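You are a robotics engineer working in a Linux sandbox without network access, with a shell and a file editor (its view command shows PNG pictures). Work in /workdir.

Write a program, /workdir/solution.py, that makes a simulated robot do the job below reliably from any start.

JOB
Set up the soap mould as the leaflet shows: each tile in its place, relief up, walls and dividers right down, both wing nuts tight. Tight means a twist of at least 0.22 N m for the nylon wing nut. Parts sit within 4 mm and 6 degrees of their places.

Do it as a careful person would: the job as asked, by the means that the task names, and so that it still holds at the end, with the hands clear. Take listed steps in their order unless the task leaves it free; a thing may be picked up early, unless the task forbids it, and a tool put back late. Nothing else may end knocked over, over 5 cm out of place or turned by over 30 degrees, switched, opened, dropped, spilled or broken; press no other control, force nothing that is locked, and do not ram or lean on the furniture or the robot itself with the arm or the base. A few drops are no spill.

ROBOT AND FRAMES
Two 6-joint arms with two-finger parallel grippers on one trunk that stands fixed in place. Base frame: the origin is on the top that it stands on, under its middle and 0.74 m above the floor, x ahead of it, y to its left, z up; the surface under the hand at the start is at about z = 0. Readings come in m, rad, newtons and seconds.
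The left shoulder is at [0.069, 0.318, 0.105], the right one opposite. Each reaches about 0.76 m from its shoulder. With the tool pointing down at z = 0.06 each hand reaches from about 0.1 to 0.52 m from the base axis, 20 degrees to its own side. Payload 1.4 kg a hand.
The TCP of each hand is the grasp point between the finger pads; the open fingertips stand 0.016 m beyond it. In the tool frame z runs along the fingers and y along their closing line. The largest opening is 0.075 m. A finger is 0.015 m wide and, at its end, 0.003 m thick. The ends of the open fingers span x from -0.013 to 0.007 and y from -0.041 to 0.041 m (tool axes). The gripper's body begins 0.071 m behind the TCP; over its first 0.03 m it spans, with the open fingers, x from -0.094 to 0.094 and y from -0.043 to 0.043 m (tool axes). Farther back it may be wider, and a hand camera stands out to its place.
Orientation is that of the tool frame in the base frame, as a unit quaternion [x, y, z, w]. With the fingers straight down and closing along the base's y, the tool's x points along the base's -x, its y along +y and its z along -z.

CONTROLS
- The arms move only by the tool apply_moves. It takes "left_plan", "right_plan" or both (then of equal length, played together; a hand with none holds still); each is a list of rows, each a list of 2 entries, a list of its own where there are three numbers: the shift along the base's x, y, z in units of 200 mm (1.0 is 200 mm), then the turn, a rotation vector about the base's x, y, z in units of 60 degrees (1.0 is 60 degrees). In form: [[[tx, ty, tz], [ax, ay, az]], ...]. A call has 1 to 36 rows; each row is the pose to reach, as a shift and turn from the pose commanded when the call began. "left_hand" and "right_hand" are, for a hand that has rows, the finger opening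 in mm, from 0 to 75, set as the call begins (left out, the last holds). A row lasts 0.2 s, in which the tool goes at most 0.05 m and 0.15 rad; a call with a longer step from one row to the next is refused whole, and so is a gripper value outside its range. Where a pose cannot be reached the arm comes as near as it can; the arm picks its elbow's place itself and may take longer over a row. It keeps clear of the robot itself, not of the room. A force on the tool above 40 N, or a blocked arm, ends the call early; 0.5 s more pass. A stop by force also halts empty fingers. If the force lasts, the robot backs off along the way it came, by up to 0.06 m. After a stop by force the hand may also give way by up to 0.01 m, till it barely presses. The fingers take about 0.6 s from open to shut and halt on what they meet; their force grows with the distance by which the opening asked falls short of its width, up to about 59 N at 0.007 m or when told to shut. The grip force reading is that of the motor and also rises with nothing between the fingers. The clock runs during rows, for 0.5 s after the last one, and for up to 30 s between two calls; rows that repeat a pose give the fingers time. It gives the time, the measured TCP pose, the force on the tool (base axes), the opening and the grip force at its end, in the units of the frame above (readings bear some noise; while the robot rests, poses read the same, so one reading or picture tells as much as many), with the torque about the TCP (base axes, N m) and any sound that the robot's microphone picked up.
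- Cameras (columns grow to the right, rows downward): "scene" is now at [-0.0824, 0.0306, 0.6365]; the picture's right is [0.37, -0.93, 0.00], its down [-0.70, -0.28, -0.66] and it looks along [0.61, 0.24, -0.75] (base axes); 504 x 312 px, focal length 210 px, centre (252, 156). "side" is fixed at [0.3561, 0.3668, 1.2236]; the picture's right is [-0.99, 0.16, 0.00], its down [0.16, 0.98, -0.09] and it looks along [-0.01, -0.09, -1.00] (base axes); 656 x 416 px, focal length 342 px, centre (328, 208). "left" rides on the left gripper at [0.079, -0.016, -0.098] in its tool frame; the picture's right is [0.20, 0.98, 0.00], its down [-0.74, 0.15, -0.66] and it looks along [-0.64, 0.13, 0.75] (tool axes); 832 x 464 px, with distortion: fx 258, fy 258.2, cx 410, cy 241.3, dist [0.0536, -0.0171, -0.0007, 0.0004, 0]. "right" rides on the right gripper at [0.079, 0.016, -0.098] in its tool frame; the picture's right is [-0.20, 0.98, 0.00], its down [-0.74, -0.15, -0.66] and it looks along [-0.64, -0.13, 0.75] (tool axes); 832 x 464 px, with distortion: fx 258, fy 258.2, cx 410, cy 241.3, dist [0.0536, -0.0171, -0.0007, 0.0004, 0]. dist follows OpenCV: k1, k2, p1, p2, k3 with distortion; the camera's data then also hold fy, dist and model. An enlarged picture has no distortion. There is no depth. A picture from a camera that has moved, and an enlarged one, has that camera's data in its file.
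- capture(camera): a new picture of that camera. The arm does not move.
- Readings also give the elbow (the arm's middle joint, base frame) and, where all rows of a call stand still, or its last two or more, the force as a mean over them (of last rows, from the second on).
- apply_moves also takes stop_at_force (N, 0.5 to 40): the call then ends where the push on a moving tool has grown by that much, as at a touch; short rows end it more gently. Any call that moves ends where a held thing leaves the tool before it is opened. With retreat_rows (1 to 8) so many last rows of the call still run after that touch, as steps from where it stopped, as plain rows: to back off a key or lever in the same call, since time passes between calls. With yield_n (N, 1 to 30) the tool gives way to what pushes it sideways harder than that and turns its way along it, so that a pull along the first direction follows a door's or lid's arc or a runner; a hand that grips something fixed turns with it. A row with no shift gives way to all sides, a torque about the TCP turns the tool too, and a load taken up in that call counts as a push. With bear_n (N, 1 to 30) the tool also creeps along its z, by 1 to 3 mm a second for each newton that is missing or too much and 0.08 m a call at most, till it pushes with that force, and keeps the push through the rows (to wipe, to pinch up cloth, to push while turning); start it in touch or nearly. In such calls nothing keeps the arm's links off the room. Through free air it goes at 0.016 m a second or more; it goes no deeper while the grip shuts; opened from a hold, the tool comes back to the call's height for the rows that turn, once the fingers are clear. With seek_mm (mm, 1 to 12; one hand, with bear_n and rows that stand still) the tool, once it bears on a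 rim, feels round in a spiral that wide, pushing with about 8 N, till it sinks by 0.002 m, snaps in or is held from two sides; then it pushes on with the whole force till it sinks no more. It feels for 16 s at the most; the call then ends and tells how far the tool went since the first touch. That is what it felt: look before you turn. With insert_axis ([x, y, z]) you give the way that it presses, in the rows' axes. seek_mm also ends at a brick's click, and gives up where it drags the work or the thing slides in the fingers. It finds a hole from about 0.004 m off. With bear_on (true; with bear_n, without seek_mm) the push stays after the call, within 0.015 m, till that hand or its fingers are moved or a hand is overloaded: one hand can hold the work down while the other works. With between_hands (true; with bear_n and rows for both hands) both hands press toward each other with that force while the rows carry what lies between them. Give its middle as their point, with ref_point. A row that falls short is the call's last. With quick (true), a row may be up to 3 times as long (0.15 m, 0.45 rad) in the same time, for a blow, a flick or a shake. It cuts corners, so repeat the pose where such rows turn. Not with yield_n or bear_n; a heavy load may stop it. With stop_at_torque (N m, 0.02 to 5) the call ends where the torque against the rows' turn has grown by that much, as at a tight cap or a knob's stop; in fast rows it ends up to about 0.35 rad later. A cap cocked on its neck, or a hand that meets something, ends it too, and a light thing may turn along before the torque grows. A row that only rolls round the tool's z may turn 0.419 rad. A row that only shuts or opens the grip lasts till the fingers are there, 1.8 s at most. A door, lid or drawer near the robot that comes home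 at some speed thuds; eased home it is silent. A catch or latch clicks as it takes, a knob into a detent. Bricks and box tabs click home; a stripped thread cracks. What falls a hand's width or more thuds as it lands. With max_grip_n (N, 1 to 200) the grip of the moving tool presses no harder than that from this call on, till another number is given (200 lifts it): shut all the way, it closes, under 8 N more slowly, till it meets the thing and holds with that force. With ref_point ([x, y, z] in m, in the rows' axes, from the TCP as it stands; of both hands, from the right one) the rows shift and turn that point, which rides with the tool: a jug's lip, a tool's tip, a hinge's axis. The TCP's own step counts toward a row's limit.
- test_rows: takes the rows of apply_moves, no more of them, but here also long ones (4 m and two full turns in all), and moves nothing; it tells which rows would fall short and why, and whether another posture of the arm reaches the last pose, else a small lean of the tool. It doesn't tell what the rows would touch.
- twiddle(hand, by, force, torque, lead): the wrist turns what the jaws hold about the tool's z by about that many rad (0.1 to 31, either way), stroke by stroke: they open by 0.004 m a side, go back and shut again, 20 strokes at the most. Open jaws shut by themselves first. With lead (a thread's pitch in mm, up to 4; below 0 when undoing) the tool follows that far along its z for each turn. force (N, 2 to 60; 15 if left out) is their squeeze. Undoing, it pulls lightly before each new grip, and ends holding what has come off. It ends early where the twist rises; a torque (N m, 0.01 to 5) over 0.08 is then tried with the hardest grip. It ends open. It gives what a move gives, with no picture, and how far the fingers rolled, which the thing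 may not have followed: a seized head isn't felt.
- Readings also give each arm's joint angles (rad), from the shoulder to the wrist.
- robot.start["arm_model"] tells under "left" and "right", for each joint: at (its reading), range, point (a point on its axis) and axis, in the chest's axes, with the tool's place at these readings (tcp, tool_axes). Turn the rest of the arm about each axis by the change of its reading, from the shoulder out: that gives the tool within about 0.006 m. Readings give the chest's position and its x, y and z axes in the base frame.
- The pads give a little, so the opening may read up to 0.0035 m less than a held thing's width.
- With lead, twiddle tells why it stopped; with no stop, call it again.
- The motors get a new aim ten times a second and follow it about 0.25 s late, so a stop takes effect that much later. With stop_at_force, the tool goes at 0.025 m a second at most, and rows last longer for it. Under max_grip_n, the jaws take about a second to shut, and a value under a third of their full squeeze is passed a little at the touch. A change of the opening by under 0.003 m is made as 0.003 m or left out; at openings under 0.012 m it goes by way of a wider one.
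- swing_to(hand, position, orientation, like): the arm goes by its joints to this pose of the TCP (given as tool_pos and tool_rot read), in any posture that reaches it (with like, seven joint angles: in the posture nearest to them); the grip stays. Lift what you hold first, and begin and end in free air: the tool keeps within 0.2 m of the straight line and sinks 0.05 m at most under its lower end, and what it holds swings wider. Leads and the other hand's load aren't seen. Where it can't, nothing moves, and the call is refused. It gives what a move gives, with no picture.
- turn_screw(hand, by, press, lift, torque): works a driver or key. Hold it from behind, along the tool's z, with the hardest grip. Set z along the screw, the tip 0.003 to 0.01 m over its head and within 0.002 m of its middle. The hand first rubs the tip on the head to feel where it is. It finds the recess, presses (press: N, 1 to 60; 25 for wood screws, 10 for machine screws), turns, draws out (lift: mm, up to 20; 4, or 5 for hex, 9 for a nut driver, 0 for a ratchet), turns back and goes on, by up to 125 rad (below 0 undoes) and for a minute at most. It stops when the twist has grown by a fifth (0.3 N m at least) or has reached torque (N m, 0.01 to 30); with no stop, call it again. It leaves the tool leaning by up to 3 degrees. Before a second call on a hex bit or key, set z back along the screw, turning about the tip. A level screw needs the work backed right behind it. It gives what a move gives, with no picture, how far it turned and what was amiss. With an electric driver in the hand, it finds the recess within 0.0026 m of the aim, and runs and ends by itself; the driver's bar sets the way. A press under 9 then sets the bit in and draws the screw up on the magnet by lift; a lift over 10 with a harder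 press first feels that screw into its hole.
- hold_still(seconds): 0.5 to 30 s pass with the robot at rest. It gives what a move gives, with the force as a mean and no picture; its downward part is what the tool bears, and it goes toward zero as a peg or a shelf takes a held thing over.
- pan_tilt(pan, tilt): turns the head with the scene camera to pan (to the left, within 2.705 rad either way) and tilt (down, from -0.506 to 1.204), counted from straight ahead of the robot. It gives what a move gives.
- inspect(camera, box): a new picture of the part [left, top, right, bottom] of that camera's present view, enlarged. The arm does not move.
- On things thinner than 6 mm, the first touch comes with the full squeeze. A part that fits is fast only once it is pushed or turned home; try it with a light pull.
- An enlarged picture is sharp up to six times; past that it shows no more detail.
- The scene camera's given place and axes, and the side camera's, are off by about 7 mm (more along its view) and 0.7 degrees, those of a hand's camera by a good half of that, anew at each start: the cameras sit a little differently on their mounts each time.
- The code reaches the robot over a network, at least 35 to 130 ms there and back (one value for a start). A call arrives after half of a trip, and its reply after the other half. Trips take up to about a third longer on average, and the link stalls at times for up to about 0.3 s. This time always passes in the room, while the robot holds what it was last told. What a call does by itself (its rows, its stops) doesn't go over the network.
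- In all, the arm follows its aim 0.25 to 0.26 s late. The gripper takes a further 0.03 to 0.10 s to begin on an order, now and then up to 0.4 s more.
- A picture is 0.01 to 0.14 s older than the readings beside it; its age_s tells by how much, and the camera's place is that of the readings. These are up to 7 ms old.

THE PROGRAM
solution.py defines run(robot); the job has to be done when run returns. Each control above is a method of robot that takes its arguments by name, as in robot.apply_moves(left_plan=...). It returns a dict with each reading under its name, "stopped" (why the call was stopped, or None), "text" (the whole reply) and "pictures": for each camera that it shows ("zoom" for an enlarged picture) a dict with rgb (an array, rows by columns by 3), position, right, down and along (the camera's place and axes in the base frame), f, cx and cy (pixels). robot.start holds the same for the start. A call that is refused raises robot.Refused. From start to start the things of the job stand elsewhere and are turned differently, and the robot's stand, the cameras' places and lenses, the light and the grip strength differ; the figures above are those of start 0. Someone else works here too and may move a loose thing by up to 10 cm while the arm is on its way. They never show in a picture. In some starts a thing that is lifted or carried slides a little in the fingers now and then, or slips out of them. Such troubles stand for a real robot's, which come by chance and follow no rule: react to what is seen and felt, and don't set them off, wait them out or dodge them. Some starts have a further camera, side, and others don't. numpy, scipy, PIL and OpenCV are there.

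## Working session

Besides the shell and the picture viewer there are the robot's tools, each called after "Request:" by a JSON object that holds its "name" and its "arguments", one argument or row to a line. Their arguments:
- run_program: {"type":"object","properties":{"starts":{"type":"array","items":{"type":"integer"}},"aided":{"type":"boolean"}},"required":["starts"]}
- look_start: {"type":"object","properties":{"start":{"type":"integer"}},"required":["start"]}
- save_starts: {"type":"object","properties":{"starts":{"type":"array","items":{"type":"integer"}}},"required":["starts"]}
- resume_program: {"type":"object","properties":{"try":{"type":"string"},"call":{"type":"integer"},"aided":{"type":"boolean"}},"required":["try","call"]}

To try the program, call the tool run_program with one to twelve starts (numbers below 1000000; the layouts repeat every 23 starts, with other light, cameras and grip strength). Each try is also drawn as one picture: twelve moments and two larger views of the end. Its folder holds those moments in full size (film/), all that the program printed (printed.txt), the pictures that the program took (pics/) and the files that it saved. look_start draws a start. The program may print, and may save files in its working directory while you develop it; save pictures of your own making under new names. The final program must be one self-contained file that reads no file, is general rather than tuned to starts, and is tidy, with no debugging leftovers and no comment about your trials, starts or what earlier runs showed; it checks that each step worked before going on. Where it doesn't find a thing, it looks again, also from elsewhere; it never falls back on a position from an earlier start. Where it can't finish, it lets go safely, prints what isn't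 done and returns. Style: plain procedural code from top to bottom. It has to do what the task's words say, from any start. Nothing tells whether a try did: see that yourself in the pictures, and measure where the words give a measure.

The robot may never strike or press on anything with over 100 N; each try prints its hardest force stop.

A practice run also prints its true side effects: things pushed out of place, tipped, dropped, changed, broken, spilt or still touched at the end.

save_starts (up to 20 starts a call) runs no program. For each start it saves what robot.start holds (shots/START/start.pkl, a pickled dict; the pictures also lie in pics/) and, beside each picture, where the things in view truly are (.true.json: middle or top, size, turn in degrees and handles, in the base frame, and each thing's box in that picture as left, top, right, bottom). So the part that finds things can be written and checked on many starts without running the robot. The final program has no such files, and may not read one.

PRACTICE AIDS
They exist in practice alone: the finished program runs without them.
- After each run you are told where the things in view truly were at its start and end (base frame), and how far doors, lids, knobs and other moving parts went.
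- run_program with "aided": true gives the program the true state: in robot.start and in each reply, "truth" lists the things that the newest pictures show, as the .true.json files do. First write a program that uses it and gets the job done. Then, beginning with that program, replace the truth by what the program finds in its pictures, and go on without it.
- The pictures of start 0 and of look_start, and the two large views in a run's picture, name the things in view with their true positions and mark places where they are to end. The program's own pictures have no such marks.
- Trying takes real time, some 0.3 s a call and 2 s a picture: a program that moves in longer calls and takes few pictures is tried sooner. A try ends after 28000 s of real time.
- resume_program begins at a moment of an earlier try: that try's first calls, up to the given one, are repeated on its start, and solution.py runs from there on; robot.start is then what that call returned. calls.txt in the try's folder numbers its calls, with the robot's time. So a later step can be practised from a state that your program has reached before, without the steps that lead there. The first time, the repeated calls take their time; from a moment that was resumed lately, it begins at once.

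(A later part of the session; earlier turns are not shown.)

```bash
cd /workdir && cat src/5_motion.py src/6_looking.py
```

```text
# ---------------------------------------------------------------- moving

class Setback(Exception):
    """A step did not work; the message says what was seen or felt."""


def note(job, reply):
    job["now"].update(reply)
    return reply


def read_pose(job, arm):
    return pose(Rotation.from_quat(job["now"][arm + "_tool_rot"]).as_matrix(), job["now"][arm + "_tool_pos"])


def joints(job, arm):
    return inverse(arm, read_pose(job, arm))[0]


def tool(job, arm):
    return tool_for(job, arm, joints(job, arm))


def opening(job, arm):
    return job["now"][arm + "_opening"]


def aim(job, arm):
    """Where the tool was last told to go."""
    return tool_for(job, arm, job["command"][arm])


def play(job, arm, path, jaws=None, **options):
    """Sends the arm through a list of joint angles, a row each. Gives the reason if it was stopped."""
    path = [job["command"][arm]] + [np.clip(q, Q_LOW + 0.005, Q_HIGH - 0.005) for q in path]
    rows = [path[0]]
    for a, b in zip(path, path[1:]):
        d = offset(forward(arm, b), forward(arm, a))
        rows += list(np.linspace(a, b, int(max(norm(d[:3]) / 0.044, norm(d[3:]) / 0.135)) + 2)[1:])
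    if jaws is not None:
        options[arm + "_hand"] = float(np.clip(jaws * 1000, 0, 75))
    for first in range(0, len(rows) - 1, 36):
        poses = forward(arm, rows[first:first + 37])
        plan = [(offset(T, poses[0]) / np.repeat([0.2, np.pi / 3], 3)).reshape(2, 3).tolist() for T in poses[1:]]
        stopped = note(job, job["robot"].apply_moves(**{arm + "_plan": plan}, **options))["stopped"]
        job["command"][arm] = joints(job, arm) if stopped else rows[first + len(plan)]
        if stopped or "bear_n" in options:
            job["adrift"].add(arm)
        if stopped:
            return stopped
    return None


def line(start, end, step):
    d = offset(end, start)
    n = int(max(norm(d[:3]), 0.2 * norm(d[3:])) / step - 1e-6) + 1
    return [nudged(start, d * k / n) for k in range(1, n + 1)]


def glide(job, arm, targets, step=0.015, **options):
    """Moves the tool along straight lines through the targets."""
    corners = [aim(job, arm)] + list(targets)
    poses = [T for a, b in zip(corners, corners[1:]) for T in line(a, b, step)]
    return play(job, arm, joints_for(job, arm, np.array(poses))[0], **options)


def set_jaws(job, arm, width, force=200):
    play(job, arm, [job["command"][arm]], jaws=width, max_grip_n=force)


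def lag(job, arm):
    """How far the aim lies beyond the tool, which weight and friction hold back."""
    limit = np.repeat([0.016, 0.08], 3)
    return np.clip(offset(aim(job, arm), tool(job, arm)), -limit, limit)


def reach(job, arm, target, **options):
    return glide(job, arm, [nudged(target, lag(job, arm))], **options)


def move_by(job, arm, x=0.0, y=0.0, z=0.0, **options):
    return glide(job, arm, [shift(x, y, z) @ aim(job, arm)], **options)


def line_up(job, arm, target, points, within, way=(0, 0, -1)):
    """Comes at the target along way, again and again, till the points that ride with the tool land within so much."""
    trim, way = lag(job, arm), np.array(way, float)
    for n in range(9):
        near = nudged(target, trim)
        stopped = glide(job, arm, [pose(p=-0.009 * way) @ near, near], step=0.006)
        if stopped:
            raise Setback(f"the {arm} hand was stopped while lining up: {stopped}")
        error = offset(target, tool(job, arm))
        misses = error[:3] + np.cross(error[3:], points - target[:3, 3])
        if norm(np.cross(misses, way)).max() < within * (1 + 0.12 * n) and abs(error[:3] @ way) < 0.003:
            break
        trim = trim + error * (0.8 if n < 2 else 0.5)


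def carried_balls(job, arm):
    balls, held = hand_balls(arm, opening(job, arm)), job["held"]
    return np.vstack([balls, part_balls(job["kind"][held["name"]], held["in_hand"])]) if held and held["arm"] == arm else balls


def travel(job, arm, q, jaws=None):
    """Takes the arm to the joint angles q, over and around what is on the bench."""
    other = ARMS[1 - ARMS.index(arm)]
    if other in job["out"] and np.abs(q - Q_REST).max() > 0.01:
        rest(job, other)
    job["out"].add(arm)
    job["joint_error"][arm] = job["calibration"][arm]
    around = obstacles(job, [job["held"]["name"]] if job["held"] else [])
    path, room = route(job, arm, job["command"][arm], q, carried_balls(job, arm), around)
    tools = tool_for(job, arm, path)
    turn = np.abs(np.diff(path, axis=0)).max(1)
    gone = np.maximum(norm(np.diff(tools[:, :3, 3], axis=0)), 0.3 * turn) / np.clip(room[1:], 0.012, 0.036)
    time = np.r_[0, np.cumsum(gone + 1e-6)]
    rows = np.array([np.interp(np.linspace(0, time[-1], int(time[-1]) + 2)[1:], time, angles) for angles in path.T]).T
    stopped = play(job, arm, list(rows) + [q], jaws=jaws)
    if stopped:
        raise Setback(f"the {arm} arm was stopped on its way: {stopped}")
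    if arm in job["adrift"] and room[-1] > 0.008:
        T = forward(arm, q)
        try:
            note(job, job["robot"].swing_to(hand=arm, position=T[:3, 3].tolist(), orientation=Rotation.from_matrix(T[:3, :3]).as_quat().tolist(),
                                            like=np.insert(q, 2, 0).tolist()))
            job["adrift"].discard(arm)
        except job["robot"].Refused:
            pass


def travel_to(job, arm, T, jaws=None):
    job["joint_error"][arm] = job["calibration"][arm]
    travel(job, arm, np.clip(joints_for(job, arm, T)[0], Q_LOW + 0.01, Q_HIGH - 0.01), jaws)


def rest(job, arm):
    if arm in job["out"]:
        travel(job, arm, Q_REST)
        job["out"].discard(arm)


# ---------------------------------------------------------------- looking

def turn_head(job, pan, tilt):
    pan, tilt = float(pan), float(min(tilt, 1.2))
    if np.abs(np.subtract(job["now"]["head pan, tilt"], (pan, tilt))).max() > 0.02:
        note(job, job["robot"].pan_tilt(pan=pan, tilt=tilt))


def head_camera(job):
    """Roughly where the head's camera is, reckoned from where it was at the start."""
    (pan, tilt), pivot = job["now"]["head pan, tilt"], np.array([-0.16, 0, 0])
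    position = pivot + rz(pan - job["first pan"]) @ (job["lens"]["head"]["position"] - pivot)
    return pose(rz(pan - np.pi / 2) @ rx(-np.pi / 2 - tilt), position)


def enlarged(job, camera, box):
    return job["robot"].inspect(camera="scene" if camera == "head" else camera, box=[int(b) for b in box])["pictures"]["zoom"]


def view_of(job, camera, picture):
    view = make_view(picture, camera, job["mount"][camera])
    view.update(source=camera, reading=view["reported"] if camera == "head" else joints(job, camera))
    if camera == "head":
        job["head"] = job["stand"]["head"] @ view["reported"]
    return view


def look(job, camera, points, most=6.0):
    """A picture from the head or a hand, enlarged so that the points fill it."""
    lens = job["lens"][camera]
    size = np.array(lens["rgb"].shape[1::-1])

    def pixels():
        seen = apply(inv(head_camera(job) if camera == "head" else tool(job, camera) @ job["mount"][camera]), points)
        return [lens["cx"], lens["cy"]] + lens["f"] * seen[:, :2] / np.maximum(seen[:, 2:], 0.01)

    if camera == "head" and (np.abs(pixels() / size - 0.5) > 0.45).any():
        x, y, z = points.mean(0)
        turn_head(job, np.arctan2(y, x + 0.16), np.arctan2(0.63 - z, np.hypot(x + 0.16, y) - 0.08))
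    uv = np.clip(pixels(), 0, size)
    half = size / 2 * np.clip((np.ptp(uv, axis=0) / size).max() * 1.08 + 0.03, 1 / most, 1)
    centre = np.clip((uv.min(0) + uv.max(0)) / 2, half, size - half)
    return view_of(job, camera, enlarged(job, camera, np.r_[centre - half, centre + half]))


def outline(job, name, T=None, margin=0.0):
    box = SHAPES[job["kind"][name]]["box"] + np.outer([-1, 1], [margin, margin, margin])
    return apply(job["poses"][name] if T is None else T, corners_of(box))


def link_poses(job, arm):
    q = joints(job, arm) + job["joint_error"][arm]
    upper = pose(rz(-SIDE[arm] * q[0]), arm_foot(arm)) @ pose(ry(q[1]), (0.02, 0, SHOULDER))
    return job["stand"][arm] @ [upper, upper @ pose(ry(q[2] - FORE_BEND), (0, 0, UPPER)), pose(p=arm_foot(arm) - [0, 0, 0.15])]


def bench_scene(job):
    return [(name, SHAPES[job["kind"][name]], np.eye(4)) for name in job["poses"]] + [("bench", solid, T) for solid, T in job["racks"]]


def scene_now(job):
    """All that may show in a picture, as (body, shape, pose on the body), and the bodies' poses."""
    poses = dict(job["poses"], bench=np.eye(4), head=job["head"], **{arm: tool(job, arm) for arm in ARMS})
    if job["held"]:
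        poses[job["held"]["name"]] = poses[job["held"]["arm"]] @ job["held"]["in_hand"]
    scene = bench_scene(job)
    for arm in ARMS:
        scene += [(arm, FINGER_MASKS[k], shift(0, k * opening(job, arm) / 2, 0)) for k in (-1, 1)]
        scene += [(arm, HAND_MASK, np.eye(4))] + [("bench", LINK_MASK, T) for T in link_poses(job, arm)]
    return scene, poses


def kept(job, view):
    """Makes a view independent of the robot's later moves: it gets a body of its own, and the arms as they stood."""
    scene, poses = scene_now(job)
    old, new = view["body"], f"{view['body']} at {job['now']['time']} {view['centre']}"
    robot = [(new, solid, local) if name == old else ("bench", solid, poses[name] @ local) for name, solid, local in scene[len(bench_scene(job)):]]
    return dict(view, body=new, pose=poses[old], **{"only here": robot})


def poses_with(job, views):
    return dict(job["poses"], bench=np.eye(4), **{view["body"]: view["pose"] for view in views})


def belief(job, name, poses):
    """What is known of a body's pose before a picture is fitted."""
    T, held = poses[name], job["held"]
    if name in ARMS or name == "head":
        return prior(name, None, T, *((1.5, 0.3) if name in ARMS else (0.8, 0.1)))
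    if held and held["name"] == name:
        return prior(name, held["arm"], inv(poses[held["arm"]]) @ T, (4, 0.5, 4), (12 if job["kind"][name] == "nut" else 1, 5, 1.5))
    if name in job["placed"]:
        return prior(name, "base", inv(poses["base"]) @ T, (1, 1, 0.5), (1, 0.5, 1))
    flat, gap = levelled(job["kind"][name], T)
    if gap < 0.0025:
        return prior(name, None, flat, (8, 8, 0.2), (3, 3, 10) if job["kind"][name] == "nut" else (0.15, 0.15, 5))
    return prior(name, None, T, (8, 8, 1.5), (3, 3, 5))


def mould(job):
    return ["base"] + list(job["placed"])


def adopt(job, result, names, arm=None):
    """Takes fitted poses over, and with them where the arm's hand truly is."""
    job["poses"].update({name: result["poses"][name] for name in names})
    if arm:
        job["joint_error"][arm] = job["joint_error"][arm] + joints_for(job, arm, result["poses"][arm])[0] - joints(job, arm)
    if job["held"] and job["held"]["name"] in names:
        job["held"]["in_hand"] = inv(result["poses"][job["held"]["arm"]]) @ result["poses"][job["held"]["name"]]


def grooves_seen(view, scene, poses, name, kind):
    """How plainly a wall's or a block's grooves show where its pose puts them."""
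    if kind == "wall":
        spots, beside = [(x, y, z) for x in (-GROOVE_X, GROOVE_X) for y, z in GROOVE_PROBES], [8, 0, 0]
    else:
        spots, beside = [(y - 8, 0, z) for y, z in GROOVE_PROBES], [0, 8, 0]
    camera = poses[view["body"]] @ view["mount"]
    points = apply(inv(camera) @ poses[name], (np.array(spots)[:, None] + np.outer([0, -1, 1], beside)).reshape(-1, 3) / 1000)
    uv = project(view, points)
    placed = [(body, solid, poses[body] @ local) for body, solid, local in scene + view.get("only here", [])]
    depth = cast(camera[:3, 3], rays_of(view, camera, uv), placed)[0]
    shown = ((depth > points[:, 2] - 0.001) & (uv > 0).all(1) & (uv < view["size"]).all(1)).reshape(-1, 3).all(1)
    colour = opponent(sample(view["rgb"], uv)).reshape(-1, 3, 3)
    return (np.minimum(norm(colour[:, :1] - colour[:, 1:]).min(1), 0.4) - 0.12)[shown].sum()


GROOVE_PROBES = [(y, z) for y in (-5.5, -3.8) for z in (0, 50)] * 2 + [(-7, z) for z in (12, 20, 30, 38)]


def right_way_round(view, scene, poses, name, kind):
    """The part's pose, turned half round if its grooves are on the other side."""
    if kind not in ("wall", "block"):
        return poses[name]
    options = [poses[name], poses[name] @ pose(rz(np.pi))]
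    return options[np.argmax([grooves_seen(view, scene, dict(poses, **{name: T}), name, kind) for T in options])]


# ---------------------------------------------------------------- finding things on the bench

# How each material differs from the bench in the picture (see opponent): lit from above, and in the shade.
TINTS = {"table": [(0, 0, 0), (-0.45, 0, 0.02)], "red": [(-0.15, 0.52, -0.07), (-0.8, 0.68, 0.19)],
         "pine": [(0.23, 0.04, 0.19), (-0.45, 0.21, 0.33)], "white": [(0.56, -0.43, -0.42), (0, -0.3, -0.31)],
         "pink": [(0.35, 0.87, -1.0), (-0.39, 1.0, -0.85)], "yellow": [(0.19, 0.03, 1.64), (-0.57, 0.19, 1.85)],
         "green": [(-0.02, -2.0, 0.53), (-0.74, -1.6, 0.68)], "black": [(-0.9, -0.38, -0.5), (-1.4, -0.25, -0.3)],
         "room": [(0.2, -1.9, -1.0), (-0.5, -1.5, -0.9)]}
VANTAGES = [(None, -0.4), (None, 0.55), ("left", 0.85), ("right", -0.75)]
RACK_TOP = 0.005
Q_ASIDE = np.array([0.75, 0.35, 1.0, 0.9, np.pi / 2, 0.0])


def camera_of(view):
    return view["pose"] @ view["mount"]


def silhouettes(job, view, scene, material=None):
    mask, poses = np.zeros(view["rgb"].shape[:2], np.uint8), poses_with(job, [view])
    for name, solid, local in scene:
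        for box, m in zip(solid["boxes"], solid["material"]):
            points = apply(inv(camera_of(view)) @ poses[name] @ local, corners_of(box))
            if material in (None, m) and points[:, 2].max() > 0.05:
                points[:, 2] = np.maximum(points[:, 2], 0.03)
                cv2.fillConvexPoly(mask, cv2.convexHull(np.round(project(view, points)).astype(np.int32)), 1)
    return cv2.dilate(mask, np.ones((3, 3))) > 0


def with_materials(job, view):
    """Adds to a view of the head the material that each pixel shows, judged against the colour of the bench."""
    if "bench colour" not in job:
        uv = project(view, apply(inv(camera_of(view)), grid(range(120, 520, 10), range(-400, 300, 10), [0], 0)[:, :3]))
        job["bench colour"] = np.median(sample(view["rgb"], uv[((uv > 0) & (uv < view["size"])).all(1)]), 0)
    colour = opponent(view["rgb"] * ALBEDO[0] / job["bench colour"]) - opponent(ALBEDO[0])
    tints = np.array(list(TINTS.values()), np.float32).reshape(-1, 3) * [0.25, 1, 1]
    nearest = ((tints ** 2).sum(1) - 2 * (colour * [0.25, 1, 1]) @ tints.T).argmin(2)
    view.update(material=np.array([MATERIALS.index(m) for m in TINTS])[nearest // 2], lit=nearest % 2 == 0)
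    return view


def wide_view(job, vantage):
    """The head's whole picture at twice its size, with one arm held aside or both at rest."""
    aside, pan = vantage
    for arm in ARMS:
        if arm != aside:
            rest(job, arm)
    if aside:
        travel(job, aside, Q_ASIDE)
    turn_head(job, pan, 0.85)
    h, w = np.array(job["lens"]["head"]["rgb"].shape[:2]) // 2
    quarters = [[enlarged(job, "head", (x, y, x + w, y + h)) for x in (0, w)] for y in (0, h)]
    rgb = np.vstack([np.hstack([quarter["rgb"] for quarter in row]) for row in quarters])
    return with_materials(job, kept(job, view_of(job, "head", dict(quarters[0][0], rgb=rgb))))


def template(kind, T):
    """Points on a part's upper side, points inside it and points just around it, as it lies at T."""
    solid = SHAPES[kind]
    low, high = apply(T, solid["points"]).min(0) - 0.008, apply(T, solid["points"]).max(0) + 0.008
    xy = np.stack(np.meshgrid(np.arange(low[0], high[0], 0.0013), np.arange(low[1], high[1], 0.0013), indexing="ij"), -1)
    depth, material, _ = cast(np.array([0, 0, 8.0]), np.c_[xy.reshape(-1, 2) / 8, -np.ones(xy.size // 2)], [(kind, solid, T)])
    hit, own = (depth < 8).reshape(xy.shape[:2]).astype(np.uint8), (material == solid["material"][0]).reshape(xy.shape[:2])
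    top = np.c_[xy[own], 8 - depth[own.ravel()]]
    around = xy[cv2.dilate(hit, np.ones((11, 11))) > cv2.dilate(hit, np.ones((5, 5)))]
    top, around = (points[np.linspace(0, len(points) - 1, 47).astype(int)] for points in (top, around))
    inside = top[::2] * [1, 1, 0.6 if kind != "nut" else 1]
    return top, inside, np.c_[around, np.full(len(around), np.median(top[:, 2]))]


def candidates(job, view, kind, R, height, area):
    """Likely poses of a part that is turned by R and lies at some height, judged by the materials in a view."""
    rng = np.random.default_rng(0)
    scene, camera, m = bench_scene(job), camera_of(view), SHAPES[kind]["material"][0]
    robot = silhouettes(job, view, view["only here"])
    own = (view["material"] == m) & ~silhouettes(job, view, scene, m) & ~(robot & (MATERIALS[m] in ("white", "black")))
    lit = own & (view["lit"] | (kind == "nut"))
    doubt = 0.35 * (robot | silhouettes(job, view, scene))
    around = lit if kind != "nut" else (view["material"] != MATERIALS.index("table")) & (doubt == 0) | own
    maps = np.dstack([np.maximum(lit, doubt), np.maximum(own, doubt), around]).astype(np.float32)
    T = shift(0, 0, height) @ resting(kind, R)
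    groups = template(kind, T)
    points, group = np.vstack(groups), np.repeat([0, 1, 2], [len(g) for g in groups])
    weights = np.array([0.6, 0.4, -0.8])[group] / np.bincount(group)[group]
    rays = rays_of(view, camera, np.argwhere(lit)[:, ::-1])
    xy = camera[:2, 3] + rays[:, :2] * (np.median(groups[0][:, 2]) - camera[2, 3]) / np.minimum(rays[:, 2:], -0.01)
    xy = xy[(xy > area[0]).all(1) & (xy < area[1]).all(1) & (free_of_clutter(job["clutter"], xy) > 0)]
    if not len(xy):
        return []
    radius = norm(points[:, :2]).max()
    xy = rng.permutation(xy[np.unique(np.round(xy / (0.012 if kind == "base" else 0.005)), axis=0, return_index=True)[1]])[:1500]
    yaws = np.arange(0, 2 * np.pi if kind == "nut" else np.pi, min(0.012 / radius, 0.3))
    d = np.c_[np.repeat(xy, len(yaws), 0), np.tile(yaws, len(xy))]

    def scores(d, blur):
        c, s = np.cos(d[:, 2:]), np.sin(d[:, 2:])
        world = np.stack(np.broadcast_arrays(d[:, :1] + c * points[:, 0] - s * points[:, 1], d[:, 1:2] + s * points[:, 0] + c * points[:, 1], points[:, 2]), -1)
        uv = project(view, (world.astype(np.float32) - camera[:3, 3].astype(np.float32)) @ camera[:3, :3].astype(np.float32))
        values = sample(cv2.GaussianBlur(maps, (0, 0), blur), uv)[:, np.arange(len(points)), group]
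        return np.where(((uv > 0) & (uv < view["size"])).all(2), values, 0.3) @ weights

    def distinct(d, score, count):
        keep = []
        for k in np.argsort(-score)[:3000]:
            gaps = np.abs(d[keep] - d[k]) if keep else np.ones((1, 3))
            if (norm(gaps[:, :2]) + radius * np.abs(np.sin(gaps[:, 2] / (1 + (kind == "nut"))))).min() > 0.006 + 0.12 * radius:
                keep.append(k)
                if len(keep) == count:
                    break
        return d[keep], score[keep]

    d, score = distinct(d, np.concatenate([scores(part, 1.5) for part in np.array_split(d, len(d) // 15000 + 1)]), 30)
    for size in (0.005, 0.003, 0.002, 0.001):
        trials = d[:, None] + np.r_[np.zeros((1, 3)), rng.normal(size=(60, 3))] * [size, size, size / radius]
        score = scores(trials.reshape(-1, 3), 0.8).reshape(len(d), -1)
        d, score = trials[np.arange(len(d)), score.argmax(1)], score.max(1)
    return [(value, pose(rz(yaw), (x, y, 0)) @ T) for (x, y, yaw), value in zip(*distinct(d, score, 4))]


def spot(job, views, name, turns, heights=None, area=BENCH):
    """Looks for a part in views of the head. Gives how well the best pose fits (0 to 1) and that pose."""
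    kind = job["kind"][name]
    heights = heights or [RACK_TOP if kind in RACKS and turns[0][2, 2] == 1 else 0]
    found = [(score, T, view) for view in views for R in turns for height in heights for score, T in candidates(job, view, kind, R, height, area)]
    best = 0, None
    for score, T, view in sorted(found, key=lambda f: -f[0])[:5]:
        if score < max(0.25, 2 * best[0] - 1 + 0.05):
            break
        scene, poses = bench_scene(job) + [(name, SHAPES[kind], np.eye(4))], dict(poses_with(job, [view]), **{name: T})
        poses = search([view], scene, poses, [name], {name}, (2.5, 2.5, 0), (0, 0, 0.15 / norm(np.ptp(SHAPES[kind]["box"], axis=0)) * 1.5))
        result = fit([view], scene, poses, [belief(job, name, poses)], {name}, (4, 3), 3.0)
        merit = (score + result["share"][name]) / 2
        if merit > best[0]:
            best = merit, right_way_round(view, scene, result["poses"], name, kind)
    return best


def map_clutter(job, views):
    """Maps the signed distance to the bench's edges and to the tall things on it, with all that these hide."""
    xy = np.stack(np.meshgrid(*[np.arange(low, high, CELL) for low, high in BENCH.T], indexing="ij"), -1)
    foreign, bare = np.zeros((2,) + xy.shape[:2], bool)
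    for view in views:
        known = silhouettes(job, view, bench_scene(job) + view["only here"])
        odd = np.isin(view["material"], [MATERIALS.index(m) for m in ("white", "black", "room")])
        uv = project(view, apply(inv(camera_of(view)), np.dstack([xy, np.zeros(xy.shape[:2])])))
        inside = ((uv > 0) & (uv < view["size"] - 1)).all(2) & (sample(known.astype(np.float32), uv) == 0)
        foreign |= inside & (sample(odd.astype(np.float32), uv) > 0.5)
        bare |= inside & (sample((view["material"] == 0).astype(np.float32), uv) > 0.5)
    foreign = (foreign & ~bare & ((xy[..., 0] > 0.48) | (np.abs(xy[..., 1]) > 0.42))).astype(np.uint8)
    _, labels, stats, _ = cv2.connectedComponentsWithStats(cv2.morphologyEx(foreign, cv2.MORPH_OPEN, np.ones((3, 3))))
    foreign = ((labels > 0) & (stats[labels, cv2.CC_STAT_AREA] > 400)).astype(np.uint8)
    labels = cv2.connectedComponents(1 - cv2.morphologyEx(foreign, cv2.MORPH_CLOSE, np.ones((9, 9))))[1]
    free = (labels == labels[40, 180]).astype(np.uint8)
    sides = xy[(free == 0) & (xy[..., 0] > 0.12) & (xy[..., 0] < 0.48), 1]
    right, left = sides[sides < -0.4].max(initial=BENCH[0, 1]), sides[sides > 0.4].min(initial=BENCH[1, 1])
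    job["walls"] = [block_at(pose(), [[-1, low, 0], [1, high, 1]]) for low, high in ((-2, right), (left, 2))]
    job["clutter"] = CELL * (cv2.distanceTransform(free, cv2.DIST_L2, 5) - cv2.distanceTransform(1 - free, cv2.DIST_L2, 5)).clip(-250, 250)


SURE, LIKELY = 0.78, 0.65


def survey(job, names, views):
    """Finds the named parts anew. Adds to the views, from one side after another, till all of them show well."""
    merits = dict.fromkeys(names, 0)
    for name in names:
        job["poses"].pop(name, None)
    for count, usual, enough in ((2, True, SURE), (4, True, SURE), (4, False, LIKELY)):
        wanted = [name for name in names if merits[name] < enough - 0.15 * (job["kind"][name] == "nut")]
        if wanted:
            views += [wide_view(job, vantage) for vantage in VANTAGES[len(views):count]]
        for name in wanted:
            turns, usual_turns = rest_turns(job["kind"][name]), 3 if job["kind"][name] == "nut" else 1
            best = job["poses"].pop(name, None)
            merit, T = spot(job, views, name, turns[:usual_turns] if usual else turns[usual_turns:])
            if merit > max(merits[name], 0.5):
                merits[name], best = merit, T
            if best is not None:
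                job["poses"][name] = best
```

```bash
cd /workdir && cat src/7_calibration.py src/8_handling.py src/9_job.py; cat dev/trace.py dev/build.sh dev/m.py dev/st.py
```

```text
# ---------------------------------------------------------------- calibrating the arms and cameras on the parts

FINGERTIP = np.array([0.0, 0.0, 0.016])


def fingertips_seen(job, arm):
    """Where the point between the fingertips lies for the hand's camera, or None if the fingers show badly."""
    views = []
    for width in (0.02, 0.075):
        set_jaws(job, arm, width)
        view = look(job, arm, apply(tool(job, arm), np.array(cuboid(-30, 15, -55, 55, -20, 25)) / 1000))
        view["only here"] = [("hand", FINGERS[k], shift(0, k * opening(job, arm) / 2, 0)) for k in (-1, 1)]
        views.append(dict(view, body="camera", mount=np.eye(4)))
    nominal = job["nominal mount"][arm]
    poses = search(views, [], {"hand": np.eye(4), "camera": nominal}, ["camera"], {"hand"}, 3.5, 0.1)
    result = fit(views, [], poses, [prior("camera", None, nominal, 4, 0.2)], {"hand"}, (5, 3, 2), 2.0)
    return apply(inv(result["poses"]["camera"]), FINGERTIP) if result["share"]["hand"] > 0.7 else None


def viewpoints(job, arm):
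    """Joint angles, as unlike as may be, at which the hand looks at the base, and then at other parts, from a safe height."""
    rng, chosen, n = np.random.default_rng(0), [], 800
    others = [T[:3, 3] for name, T in job["poses"].items() if job["kind"][name] != "nut"]
    for centres, count in (([job["poses"]["base"][:3, 3]], 4), (others, 9)):
        centre = rng.choice(centres, n) + [0, 0, 0.02]
        bearing = np.arctan2(*(centre - arm_foot(arm)).T[1::-1])
        R = rz(bearing) @ ry(-rng.uniform(-0.2, 0.9, n)) @ rx(rng.uniform(-0.45, 0.45, n)) @ rz(rng.uniform(-1.2, 1.2, n)) @ DOWN
        tools = pose(R, centre - R[:, :, 2] * rng.uniform(0.14, 0.21, (n, 1)))
        q, margin = joints_for(job, arm, tools)
        q = q[(margin > 0.1) & (tools[:, 2, 3] > 0.14) & (clearance(tools, hand_balls(arm, 0.075), obstacles(job), 0.05) > 0.035)]
        while len(q) and len(chosen) < count:
            gaps = norm((q[:, None] - chosen) * [3, 2, 2, 1, 1, 0.6]).min(1) if chosen else -norm(q - q.mean(0))
            chosen.append(q[gaps.argmax()])
    return chosen


def landmarks(job):
    return {name for name in job["poses"] if job["kind"][name] != "nut"}


def total_share(result, names):
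    return sum(result["share"][name] * result["count"][name] for name in names) / (sum(result["count"][name] for name in names) + 10)


def landmark_view(job, arm, mm, degrees):
    """A whole picture from the hand, with the hand's pose fitted to the parts in it; None if that fails."""
    view = kept(job, view_of(job, arm, enlarged(job, arm, (0, 0) + job["lens"][arm]["rgb"].shape[1::-1])))
    body, scene, poses = view["body"], bench_scene(job), poses_with(job, [view])
    for spread in (1, 2, 0.5, 3):
        start = search([view], scene, poses, [body], landmarks(job), spread * mm, spread * degrees, frame=view["pose"] @ shift(0, 0, 0.1))
        result = fit([view], scene, start, [prior(body, None, start[body], 10, 2)], landmarks(job), (8, 5, 3), 5.0)
        if total_share(result, landmarks(job)) > 0.55:
            return dict(view, pose=result["poses"][body], covariance=result["covariance"][body])
    return None


def adjust(job, views):
    """Fits the parts and the views' cameras to one another."""
    poses, names = poses_with(job, views), landmarks(job)
    priors = [prior(view["body"], None, view["pose"], 6, 0.6) for view in views] + [belief(job, name, poses) for name in names]
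    result = fit(views, bench_scene(job), poses, priors, names, (6, 4, 3, 2), 6.0)
    job["poses"].update({name: result["poses"][name] for name in names})
    start = result["poses"]
    for view in views:
        alone = fit([view], bench_scene(job), start, [prior(view["body"], None, start[view["body"]], 10, 2)], names, (2,), 6.0)
        view.update(pose=alone["poses"][view["body"]], covariance=alone["covariance"][view["body"]])


def solve_calibration(job, source, views, fingertips=None):
    """Finds how an arm or the head stands, how its joints misread and how its camera sits. Gives each view's misfit."""
    views = [view for view in views if view["source"] == source]
    sigma = np.r_[0.015, 0.015, 0.004, 0.012, 0.02, 0.02, np.full(6, 0.03), np.repeat([0.007, 0.012] if source == "head" else [0.004, 0.005], 3)]
    floor = np.diag(np.repeat([0.0007, 0.003], 3) ** 2)
    weights = [np.linalg.cholesky(inv(4 * view["covariance"] + floor)).T for view in views]

    def residuals(x):
        stand, joint_error, mount = (x * sigma).reshape(3, 6)
        job["stand"][source], job["mount"][source] = nudged(np.eye(4), stand), nudged(job["nominal mount"][source], mount)
        job["calibration"][source] = job["joint_error"][source] = joint_error
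        misfits = []
        for view, weight in zip(views, weights):
            T = job["stand"][source] @ view["reading"] if source == "head" else tool_for(job, source, view["reading"])
            misfits.append(weight @ offset(T @ job["mount"][source] @ inv(view["mount"]), view["pose"]))
        if fingertips is not None:
            misfits.append((apply(job["mount"][source], fingertips) - FINGERTIP) / 0.0003)
        return np.concatenate(misfits + [x])

    best = least_squares(residuals, np.zeros(len(sigma)), loss="soft_l1", f_scale=2, max_nfev=25).x
    return norm(residuals(best)[:6 * len(views)].reshape(-1, 6))


def calibrate(job, views):
    """Has each hand look at the parts from several sides, and works out the errors of the arms and the head."""
    fingertips = dict.fromkeys(ARMS)
    for arm in ARMS:
        rest(job, arm)
        fingertips[arm], count = fingertips_seen(job, arm), 0
        solve_calibration(job, arm, views, fingertips[arm])
        for q in viewpoints(job, arm):
            travel(job, arm, q)
            if fingertips[arm] is None:
                fingertips[arm] = fingertips_seen(job, arm)
            view = landmark_view(job, arm, *((4, 0.7) if count else (12, 2.0)))
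            if view:
                views, count = views + [view], count + 1
                solve_calibration(job, arm, views, fingertips[arm])
        if count < 4:
            raise Setback(f"the {arm} hand's camera does not find the parts")
    adjust(job, views)
    for source in ARMS + ["head"]:
        if np.median(solve_calibration(job, source, views, fingertips.get(source))) > 5:
            raise Setback(f"the pictures from the {source} camera do not agree")
    job["calibrated"] = True

# ---------------------------------------------------------------- taking and placing

def yaw_spread(kind, mm):
    return np.degrees(mm / 1000 / norm(SHAPES[kind]["box"][1, :2]))


def sight(job, arm, name):
    """Fits a loose part, and where the hand truly is, to a picture from that hand."""
    kind = job["kind"][name]
    view = look(job, arm, outline(job, name, margin=0.012))
    scene, before = scene_now(job)
    for mm in (3, 8):
        poses = search([view], scene, before, [name], {name}, (mm, mm, 1), (0.3, 0.3, yaw_spread(kind, mm * 0.7)))
        poses[name] = right_way_round(view, scene, poses, name, kind)
        flat = dict(poses, **{name: pose(poses[name][:3, :3], np.r_[poses[name][:2, 3], before[name][2, 3]])})
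        result = fit([view], scene, poses, [belief(job, arm, poses), belief(job, name, flat)], {name})
        if result["share"][name] > (0.45 if kind == "nut" else 0.65):
            adopt(job, result, [name], arm)
            return
    raise Setback(f"the {kind} is not where it was seen")


def pick(job, plan):
    """Takes the part and lifts it. Gives False if it lies so differently that a new plan is needed."""
    name, arm = plan["name"], plan["arm"]
    kind, planned = job["kind"][name], job["poses"][name]
    grasp, width = GRASPS[kind]["tool"][plan["grasp"]], GRASPS[kind]["width"][plan["grasp"]]
    travel_to(job, arm, planned @ grasp @ BACK_OFF, jaws_for(arm, planned @ grasp, width, obstacles(job, [name])))
    sight(job, arm, name)
    if apart(kind, planned, job["poses"][name]) > 0.008:
        return False
    target = job["poses"][name] @ grasp
    near = target @ shift(0, 0, -0.02)
    line_up(job, arm, near, near[None, :3, 3], 0.0012, target[:3, 2])
    reach(job, arm, target, step=0.006, stop_at_force=18)
    for _ in range(2):
        if abs(offset(target, tool(job, arm))[2]) > 0.0015:
            reach(job, arm, target, step=0.006, stop_at_force=18)
    if norm(offset(target, tool(job, arm))[:3]) > 0.005:
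        raise Setback(f"the fingers do not get around the {kind}")
    set_jaws(job, arm, 0)
    if not -0.005 < opening(job, arm) - width < 0.002 or opening(job, arm) < 0.0003:
        raise Setback(f"the fingers shut to {opening(job, arm) * 1000:.1f} mm on the {kind}")
    seen = inv(tool(job, arm)) @ job["poses"][name]
    slip = offset(seen @ grasp, np.eye(4)) * [1, 0, 1, 0, 1, 0]
    job["held"] = {"name": name, "arm": arm, "in_hand": nudged(np.eye(4), slip) @ inv(grasp), "width": width}
    stopped = move_by(job, arm, z=0.03, step=0.01)
    if stopped:
        raise Setback(f"lifting the {kind} was stopped: {stopped}")
    return True


def locate(job, arm, name, goal):
    """Fits the hand, the mould and a part that is held or has just been put down to pictures from the hand and the head."""
    held = job["held"] is not None
    scene, before = scene_now(job)
    points = np.vstack([outline(job, name, goal, 0.012), outline(job, name, before[name])])
    views = [look(job, arm, points), look(job, "head", np.vstack([outline(job, "base"), points]))]
    scene, before = scene_now(job)
    bodies = [other for other in mould(job) if other != name] + [name]
    priors = [belief(job, body, before) for body in [arm, "head"] + bodies]
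    for spread in (0, 1, 3):
        poses = before
        if spread:
            poses = search(views[:1], scene, poses, [arm] + [name] * held, set(bodies[:-1]), 1.5 * spread, 0.2 * spread, frame=goal)
            poses = search(views, scene, poses, [name], {name}, np.multiply(spread, (2, 0.3, 2) if held else 1.5),
                           np.multiply(spread, (0.5, 2.5, 0.5) if held else 1.5), frame=poses[arm] if held else None)
        result = fit(views, scene, poses, priors, set(bodies))
        if min(result["share"][name], total_share(result, bodies[:-1])) > (0.55 if spread else 0.7):
            adopt(job, result, bodies, arm)
            return
    raise Setback(f"the {job['kind'][name]} or the mould is not where it should be")


def placed_of(job, kind):
    return [job["poses"][name] for name in job["placed"] if job["kind"][name] == kind]


def aimed(job, goal, kind):
    """The pose on the base for a part that goes to goal, allowing for how the grooves and slots that take it truly stand."""
    if "divider" not in kind:
        return goal
    to_goal = inv(goal)
    if kind == "long divider":
        ends = np.array([apply(to_goal @ T, (-0.0125, 0, 0.04)) for T in placed_of(job, "block")])
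        along = np.clip(np.mean([(to_goal @ T)[0, 3] for T in placed_of(job, "wall")]) - ends[:, 0].mean(), -0.0005, 0.0005) + ends[:, 0].mean()
    else:
        def nearest(T, y):
            return min(apply(to_goal @ T, [(k * GROOVE_X / 1000, y, 0.04) for k in (-1, 1)]), key=lambda p: abs(p[1]))
        slot = nearest(placed_of(job, "long divider")[0], 0)
        ends, along = np.array([nearest(T, -0.0045) for T in placed_of(job, "wall")] + [slot]), slot[0]
    slope, across = np.polyfit(ends[:, 0], ends[:, 1], 1)
    return goal @ pose(rz(slope), (along, across, 0))


def wiggle(job, arm, size, reach_out):
    """Rubs the held part round in widening and narrowing circles, turning it to and fro."""
    centre, turn = aim(job, arm), np.arange(1, 17) * np.pi / 4
    size = size * np.sin(np.linspace(0.25, np.pi, 16)) ** 0.5
    rows = [nudged(centre, s * np.array([np.cos(a), np.sin(a), 0, 0, 0, 0.8 * np.sin(1.5 * a) / reach_out])) for s, a in zip(np.nan_to_num(size), turn)]
    return play(job, arm, joints_for(job, arm, np.array(rows))[0])


def work_down(job, arm, kind, target, trim):
    """Lowers the held part into its seat, wiggling where it catches. Gives whether it got there."""
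    press, above = 0.006, lambda: tool(job, arm)[2, 3] - target[2, 3]
    for level in [level for level in CATCHES.get(kind, ()) if level < above()] + [0]:
        for size in (0, 0.002, 0.0035):
            if size:
                wiggle(job, arm, size, max(norm(SHAPES[kind]["box"][1, :2]), 0.06))
            depth = aim(job, arm)[2, 3] - (target[2, 3] + level + trim[2] - press)
            if depth > 0.0005 and move_by(job, arm, z=-depth, step=0.006, stop_at_force=20):
                return False
            if above() < level + 0.0018:
                break
        else:
            return False
    return True


# Heights over the seat at which to check that a part has got past an edge.
CATCHES = {"wall": (0.004,), "block": (0.072, 0.046, 0.009), "long divider": (0.046,), "short divider": (0.046, 0.021), "cleat": (0.022, 0.008)}


def let_go(job):
    """Eases off, opens the fingers and draws them back along their length."""
    held = job["held"]
    name, arm = held["name"], held["arm"]
    T = tool(job, arm)
    job["poses"][name], job["held"] = T @ held["in_hand"], None
    set_jaws(job, arm, jaws_for(arm, T, held["width"], obstacles(job, [name])))
    glide(job, arm, [aim(job, arm) @ BACK_OFF], step=0.008)


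def seat_error(job, name, seat):
    """How far a part's corners lie beside, and above, where they should be."""
    kind = job["kind"][name]
    corners = corners_of(SHAPES[kind]["box"])
    gaps = [apply(job["poses"][name], corners) - apply(goal, corners) for goal in seat_poses(job, kind, seat)]
    gap = min(gaps, key=lambda g: norm(g).max())
    return norm(gap[:, :2]).max(), gap[:, 2].max()


def work_in(job, arm, name, on_base, seat):
    """Brings the held part from over its seat right down into it. Gives the tool's pose there and its lag in free air."""
    kind = job["kind"][name]
    for attempt in range(8):
        locate(job, arm, name, job["poses"]["base"] @ on_base)
        goal = aimed(job, job["poses"]["base"] @ on_base, kind)
        target, height = goal @ inv(job["held"]["in_hand"]), seat_error(job, name, seat)[1]
        if attempt and height < 0.0012:
            return target, trim
        over = shift(0, 0, min(height + 0.006, ENTRY[kind] + 0.006))
        if not attempt or height > ENTRY[kind] - 0.004:
            feet = apply(over @ goal, corners_of(SHAPES[kind]["box"] * [1, 1, 0]) * (kind not in ("block", "cleat")))
            if attempt:
                glide(job, arm, [nudged(shift(0, 0, 0.006) @ over @ tool_level(job, arm, target), trim), nudged(over @ target, trim)], step=0.006)
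            line_up(job, arm, over @ target, feet, 0.0005 if "divider" in kind else 0.0008)
            trim = lag(job, arm)
        else:
            glide(job, arm, [nudged(shift(0, 0, 0.004) @ over @ target, trim)], step=0.004)
        if work_down(job, arm, kind, target, trim) and kind in TILES:
            return target, trim
    raise Setback(f"the {kind} does not go in")


def tool_level(job, arm, target):
    return pose(tool(job, arm)[:3, :3], np.r_[tool(job, arm)[:2, 3], target[2, 3]])


def put_in(job, plan, seat):
    name, arm = plan["name"], plan["arm"]
    kind = job["kind"][name]
    travel_to(job, arm, shift(0, 0, ENTRY[kind] + 0.018) @ plan["goal"] @ inv(job["held"]["in_hand"]))
    target, trim = work_in(job, arm, name, inv(job["poses"]["base"]) @ plan["goal"], seat)
    if kind == "wall":
        out = job["poses"]["base"][:3, :3] @ seat[:3, 1]
        moves = [(0, 0.007), (0.004, 0.007), (0.004, -0.005), (0.0007, -0.005)]
        glide(job, arm, [nudged(pose(p=out * side + [0, 0, up]) @ target, trim) for side, up in moves], step=0.003)
    glide(job, arm, [nudged(tool(job, arm), trim + [0, 0, 0.001, 0, 0, 0])])
    let_go(job)
    job["placed"][name] = seat
    locate(job, arm, name, job["poses"][name])
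    beside, above = seat_error(job, name, seat)
    if beside > 0.003 or above > 0.0015:
        del job["placed"][name]
        raise Setback(f"the {kind} sits {beside * 1000:.1f} mm beside and {above * 1000:.1f} mm above its place")


def put_down(job, plan):
    """Stands the held part on the bench, to take it again in another way."""
    name, arm = plan["name"], plan["arm"]
    target = plan["goal"] @ inv(job["held"]["in_hand"])
    travel_to(job, arm, shift(0, 0, 0.025) @ target)
    line_up(job, arm, shift(0, 0, 0.012) @ target, target[None, :3, 3], 0.002)
    move_by(job, arm, z=target[2, 3] - tool(job, arm)[2, 3] - 0.004, step=0.005)
    let_go(job)
    job["poses"][name] = levelled(job["kind"][name], job["poses"][name])[0]

# ---------------------------------------------------------------- the job

def begin(robot):
    start = robot.start
    job = {"robot": robot, "now": dict(start), "poses": {}, "kind": {"base": "base"}, "placed": {}, "held": None, "racks": [],
           "adrift": set(ARMS), "out": set(ARMS), "calibrated": False, "walls": [], "stand": dict.fromkeys(ARMS + ["head"], np.eye(4)), "calibration": {arm: np.zeros(6) for arm in ARMS},
           "lens": dict(start["pictures"], head=start["pictures"]["scene"]), "head": camera_pose(start["pictures"]["scene"])}
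    job["joint_error"], job["first pan"] = dict(job["calibration"]), start["head pan, tilt"][0]
    job["command"] = {arm: joints(job, arm) for arm in ARMS}
    job["nominal mount"] = dict({arm: inv(read_pose(job, arm)) @ camera_pose(job["lens"][arm]) for arm in ARMS}, head=np.eye(4))
    job["mount"] = dict(job["nominal mount"])
    job["clutter"] = np.ones(np.ceil(np.diff(BENCH, axis=0)[0] / CELL).astype(int), np.float32)
    for kind, _ in sum(STEPS, []):
        job["kind"][f"{kind} {sum(other == kind for other in job['kind'].values()) + 1}"] = kind
    return job


def prepare(job):
    """Finds the parts and what stands around them, and calibrates the robot on them."""
    views = [wide_view(job, vantage) for vantage in VANTAGES]
    for names in (["base"], [name for name in job["kind"] if name != "base"]):
        survey(job, names, views)
        if "base" not in job["poses"]:
            raise Setback("the mould's base is not to be seen")
        adjust(job, views)
        job["racks"] = [(RACKS[job["kind"][name]], T) for name, T in job["poses"].items() if job["kind"][name] in RACKS]
        map_clutter(job, views)
    calibrate(job, views)


def open_seats(job, step):
    return [(kind, seat) for kind, seat in step if not any(seat is taken for taken in job["placed"].values())]


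def next_move(job, seats):
    """Brings one part to one of the seats, or a stage nearer to it."""
    kinds = {kind for kind, _ in seats}
    plan = plan_move(job, [name for name in job["poses"] if job["kind"][name] in kinds and name not in job["placed"]], seats)
    if plan is None:
        raise Setback("no way is found to take the next part")
    if pick(job, plan):
        if plan["seat"] is None:
            put_down(job, plan)
        else:
            put_in(job, plan, seats[plan["seat"]][1])


def recover(job):
    if job["held"] or job["placed"] and 0:
        raise Setback("stop")
    for arm in ARMS:
        rest(job, arm)
    survey(job, [name for name in job["kind"] if name not in mould(job)], [])


def run(robot):
    job = begin(robot)
    prepare(job)
    work(job)


def work(job):
    for step in STEPS[:6]:
        for _ in range(12):
            seats = open_seats(job, step)
            if not seats:
                break
            try:
                next_move(job, seats)
            except Setback as setback:
                print(setback)
                recover(job)

# ================= dev only
import re, pickle, time, json, os, traceback
np.set_printoptions(precision=1, suppress=True, linewidth=220)
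LOG = open('trace.txt', 'w', buffering=1)
CALLS = [0]
class Proxy:
    def __init__(s, r): s.r = r; s.start = r.start; s.Refused = r.Refused
    def __getattr__(s, n):
        f = getattr(s.r, n)
        def g(*a, **k):
            CALLS[0] += 1
            out = f(*a, **k)
            if out.get('stopped'): log('   STOPPED', n, out['stopped'])
            if 'sound' in out.get('text', '').lower() or 'heard' in out.get('text', '').lower(): log('   SOUND', [l for l in out['text'].split('\n') if 'sound' in l.lower() or 'heard' in l.lower()])
            return out
        return g
def log(*a): print(re.sub(r'\[ ', '[', re.sub(r'(?<![0-9])-0\.(?![0-9])', '0.', re.sub(' +', ' ', ' '.join(map(str, (CALLS[0],) + a))))), file=LOG)
def mmdeg(d): return np.r_[d[:3] * 1e3, np.degrees(d[3:])]
def draw(view, scene, poses, wanted, spacing=3.0):
    im = np.clip(view['rgb'], 0, 255).astype(np.uint8).copy()
    e = visible_edges(view, scene, poses, set(wanted), spacing)
    if len(e['uv']):
        e['at'], e['quality'] = edge_candidates(view, e, 3)
        gap, w, _ = edge_residuals(view, e, poses, [], 2.5)
        for p, g, ww in zip(e['uv'], gap, w):
            im[int(round(p[1])), int(round(p[0]))] = (0, 255, 255) if ww > 0.1 and abs(g) < 1.3 else (255, 0, 0)
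    return im
DEPTH = [0]; LASTFIT = {}
_fit = fit
def fit(views, scene, poses, priors, wanted, *a, **k):
    r = _fit(views, scene, poses, priors, wanted, *a, **k)
    LASTFIT.update(views=views, scene=scene, r=r, wanted=wanted, priors=priors, n=LASTFIT.get('n', 0) + 1)
    return r
def show_fit(tag):
    if 'r' not in LASTFIT: return
    f = LASTFIT; r = f['r']
    ims = [draw(v, f['scene'], r['poses'], f['wanted']) for v in f['views']]
    h = max(i.shape[0] for i in ims)
    cv2.imwrite(f'fit_{CALLS[0]:04d}_{tag}.jpg', np.hstack([np.pad(i, ((0, h - i.shape[0]), (0, 0), (0, 0))) for i in ims])[..., ::-1], [1, 92])
    out = []
    for p in f['priors']:
        P = r['poses'][p['parent']] if p['parent'] else np.eye(4)
        d = mmdeg(offset(inv(P) @ r['poses'][p['body']], p['nominal']))
        if p is f['priors'][-1] or p is f['priors'][0] or np.abs(d).max() > 2:
            out.append(f"{p['body'].split(' at ')[0]} {r['share'].get(p['body'], total_share(r, f['wanted'])):.2f}/{r['count'].get(p['body'], sum(r['count'].values()))} {d}")
    log('   fit', tag, f"x{f['n']}", ' | '.join(out)); LASTFIT.clear()
def traced(name, after=None, show=False):
    f = globals()[name]
    def g(*a, **k):
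        t = time.time()
        if show: LASTFIT.clear()
        try:
            out = f(*a, **k)
        except Setback as e:
            if show: show_fit(name)
            log(name, 'SETBACK', e); raise
        if show: show_fit(name)
        if after: log(name, after(out, *a, **k))
        return out
    globals()[name] = g
def forces(job, arm): return f"F{np.array(job['now'][arm + '_force']).round().astype(int)}"
traced('fingertips_seen', lambda o, *a: None if o is None else o * 1e3, True)
traced('landmark_view', None, True)
traced('solve_calibration', lambda o, job, c, *a: f"{c} {o} dq{np.degrees(job['calibration'][c])} stand{mmdeg(offset(job['stand'][c], np.eye(4)))} mount{mmdeg(offset(job['mount'][c], job['nominal mount'][c]))}")
traced('map_clutter', lambda o, job, *a: np.array([job['walls'][1][2][1], job['walls'][0][3][1]]) * 1e3)
traced('spot', lambda o, job, v, name, *a, **k: f"{name} {o[0]:.2f} {None if o[1] is None else o[1][:3, 3] * 1e3}")
traced('sight', None, True)
traced('locate', None, True)
traced('plan_move', lambda p, *a: p and f"{p['name']} {p['arm']} g{p['grasp']} seat {p['seat']} cost {p['cost']:.1f} hops {p['hops']}")
traced('line_up', lambda o, job, arm, target, *a, **k: f"{mmdeg(offset(tool(job, arm), target))} {forces(job, arm)}")
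traced('wiggle', lambda o, job, arm, size, *a: f"{size} z {tool(job, arm)[2, 3] * 1e3:.1f} {forces(job, arm)}")
traced('work_down', lambda o, job, arm, kind, target, *a: f"{o} {mmdeg(offset(tool(job, arm), target))} {forces(job, arm)}")
traced('set_jaws', lambda o, job, arm, w, *a: f"{arm} {w * 1e3:.1f} -> {opening(job, arm) * 1e3:.1f} {job['now'][arm + '_finger_force']} at {tool(job, arm)[:3, 3] * 1e3} {forces(job, arm)}")
def rel(job, name, seat):
    k = job['kind'][name]; T = inv(job['poses']['base']) @ job['poses'][name]
    return mmdeg(offset(min([T @ a for a in alike(k)], key=lambda A: apart(k, A, seat)), seat))
traced('seat_error', lambda o, job, name, seat: f"{name} {np.array(o) * 1e3} {rel(job, name, seat)}")
def save_state(job):
    st = {k: v for k, v in job.items() if k != 'robot'}
    st['now'] = {k: v for k, v in st['now'].items() if k != 'pictures'}
    seats = [s for step in STEPS for _, s in step]
    st['placed'] = {n: [i for i, s in enumerate(seats) if s is t][0] for n, t in job['placed'].items()}
    st['racks'] = [([k for k in RACKS if RACKS[k] is s][0], T) for s, T in job['racks']]
    st['lens'] = {k: dict(v, rgb=np.zeros(v['rgb'].shape[:2] + (0,))) for k, v in job['lens'].items()}
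    pickle.dump(st, open(f'state_{CALLS[0]:04d}.pkl', 'wb'))
def load_state(path, robot):
    job = pickle.load(open(path, 'rb')); job['robot'] = robot
    seats = [s for step in STEPS for _, s in step]
    job['placed'] = {n: seats[i] for n, i in job['placed'].items()}
    job['racks'] = [(RACKS[k], T) for k, T in job['racks']]
    return job
_next_move = next_move
def next_move(job, seats):
    save_state(job); log('==== next_move', f"t={job['now']['time']:.0f} real={time.time() - T0:.0f}")
    return _next_move(job, seats)
_run = run
T0 = time.time()
def run(robot):
    robot = Proxy(robot)
    try:
        if RESUME:
            CALLS[0] = int(RESUME[-8:-4]); job = load_state(RESUME, robot)
            EXPERIMENT(job) if 'EXPERIMENT' in globals() else work(job)
        else:
            _run(robot)
    except Exception:
        log(traceback.format_exc()); print(traceback.format_exc()[-150:])
    log('end', f"real={time.time() - T0:.0f}")
#!/bin/bash
# build.sh [final | STATE.pkl [extra.py]]
cd /workdir
if [ "$1" = final ]; then cat src/[0-9]*.py > solution.py
else (cat src/[0-9]*.py; echo "RESUME = '${1:+/workdir/$1}'"; cat dev/trace.py $2) > solution.py; fi
python -c "import ast;ast.parse(open('/workdir/solution.py').read())" && wc -l solution.py
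import sys,glob,cv2,numpy as np
# m.py cols scale files...
cols,scale=int(sys.argv[1]),float(sys.argv[2]); ims=[cv2.imread(f) for f in sys.argv[3:]]
for im,f in zip(ims,sys.argv[3:]): cv2.putText(im,f.split('/')[-1][:-4],(5,22),0,0.7,(255,255,255),2)
h=max(i.shape[0] for i in ims);w=max(i.shape[1] for i in ims)
M=np.zeros((h*((len(ims)+cols-1)//cols),w*cols,3),np.uint8)
for k,i in enumerate(ims): M[(k//cols)*h:,(k%cols)*w:][:i.shape[0],:i.shape[1]]=i
cv2.imwrite('/workdir/dev/a.png',cv2.resize(M,None,fx=scale,fy=scale,interpolation=cv2.INTER_AREA))
exec(open('dev/lib.py').read())
for f in sys.argv[1:]:
    J=pickle.load(open(f,'rb')); seats=[s for step in STEPS for _,s in step]
    for n,i in J['placed'].items():
        T=inv(J['poses']['base'])@J['poses'][n]; k=J['kind'][n]
        T=min([T@a for a in alike(k)],key=lambda A:apart(k,A,seats[i])); print(n,(seats[i][:3,3]*1e3).round(),diff(T,seats[i]).round(1))
```

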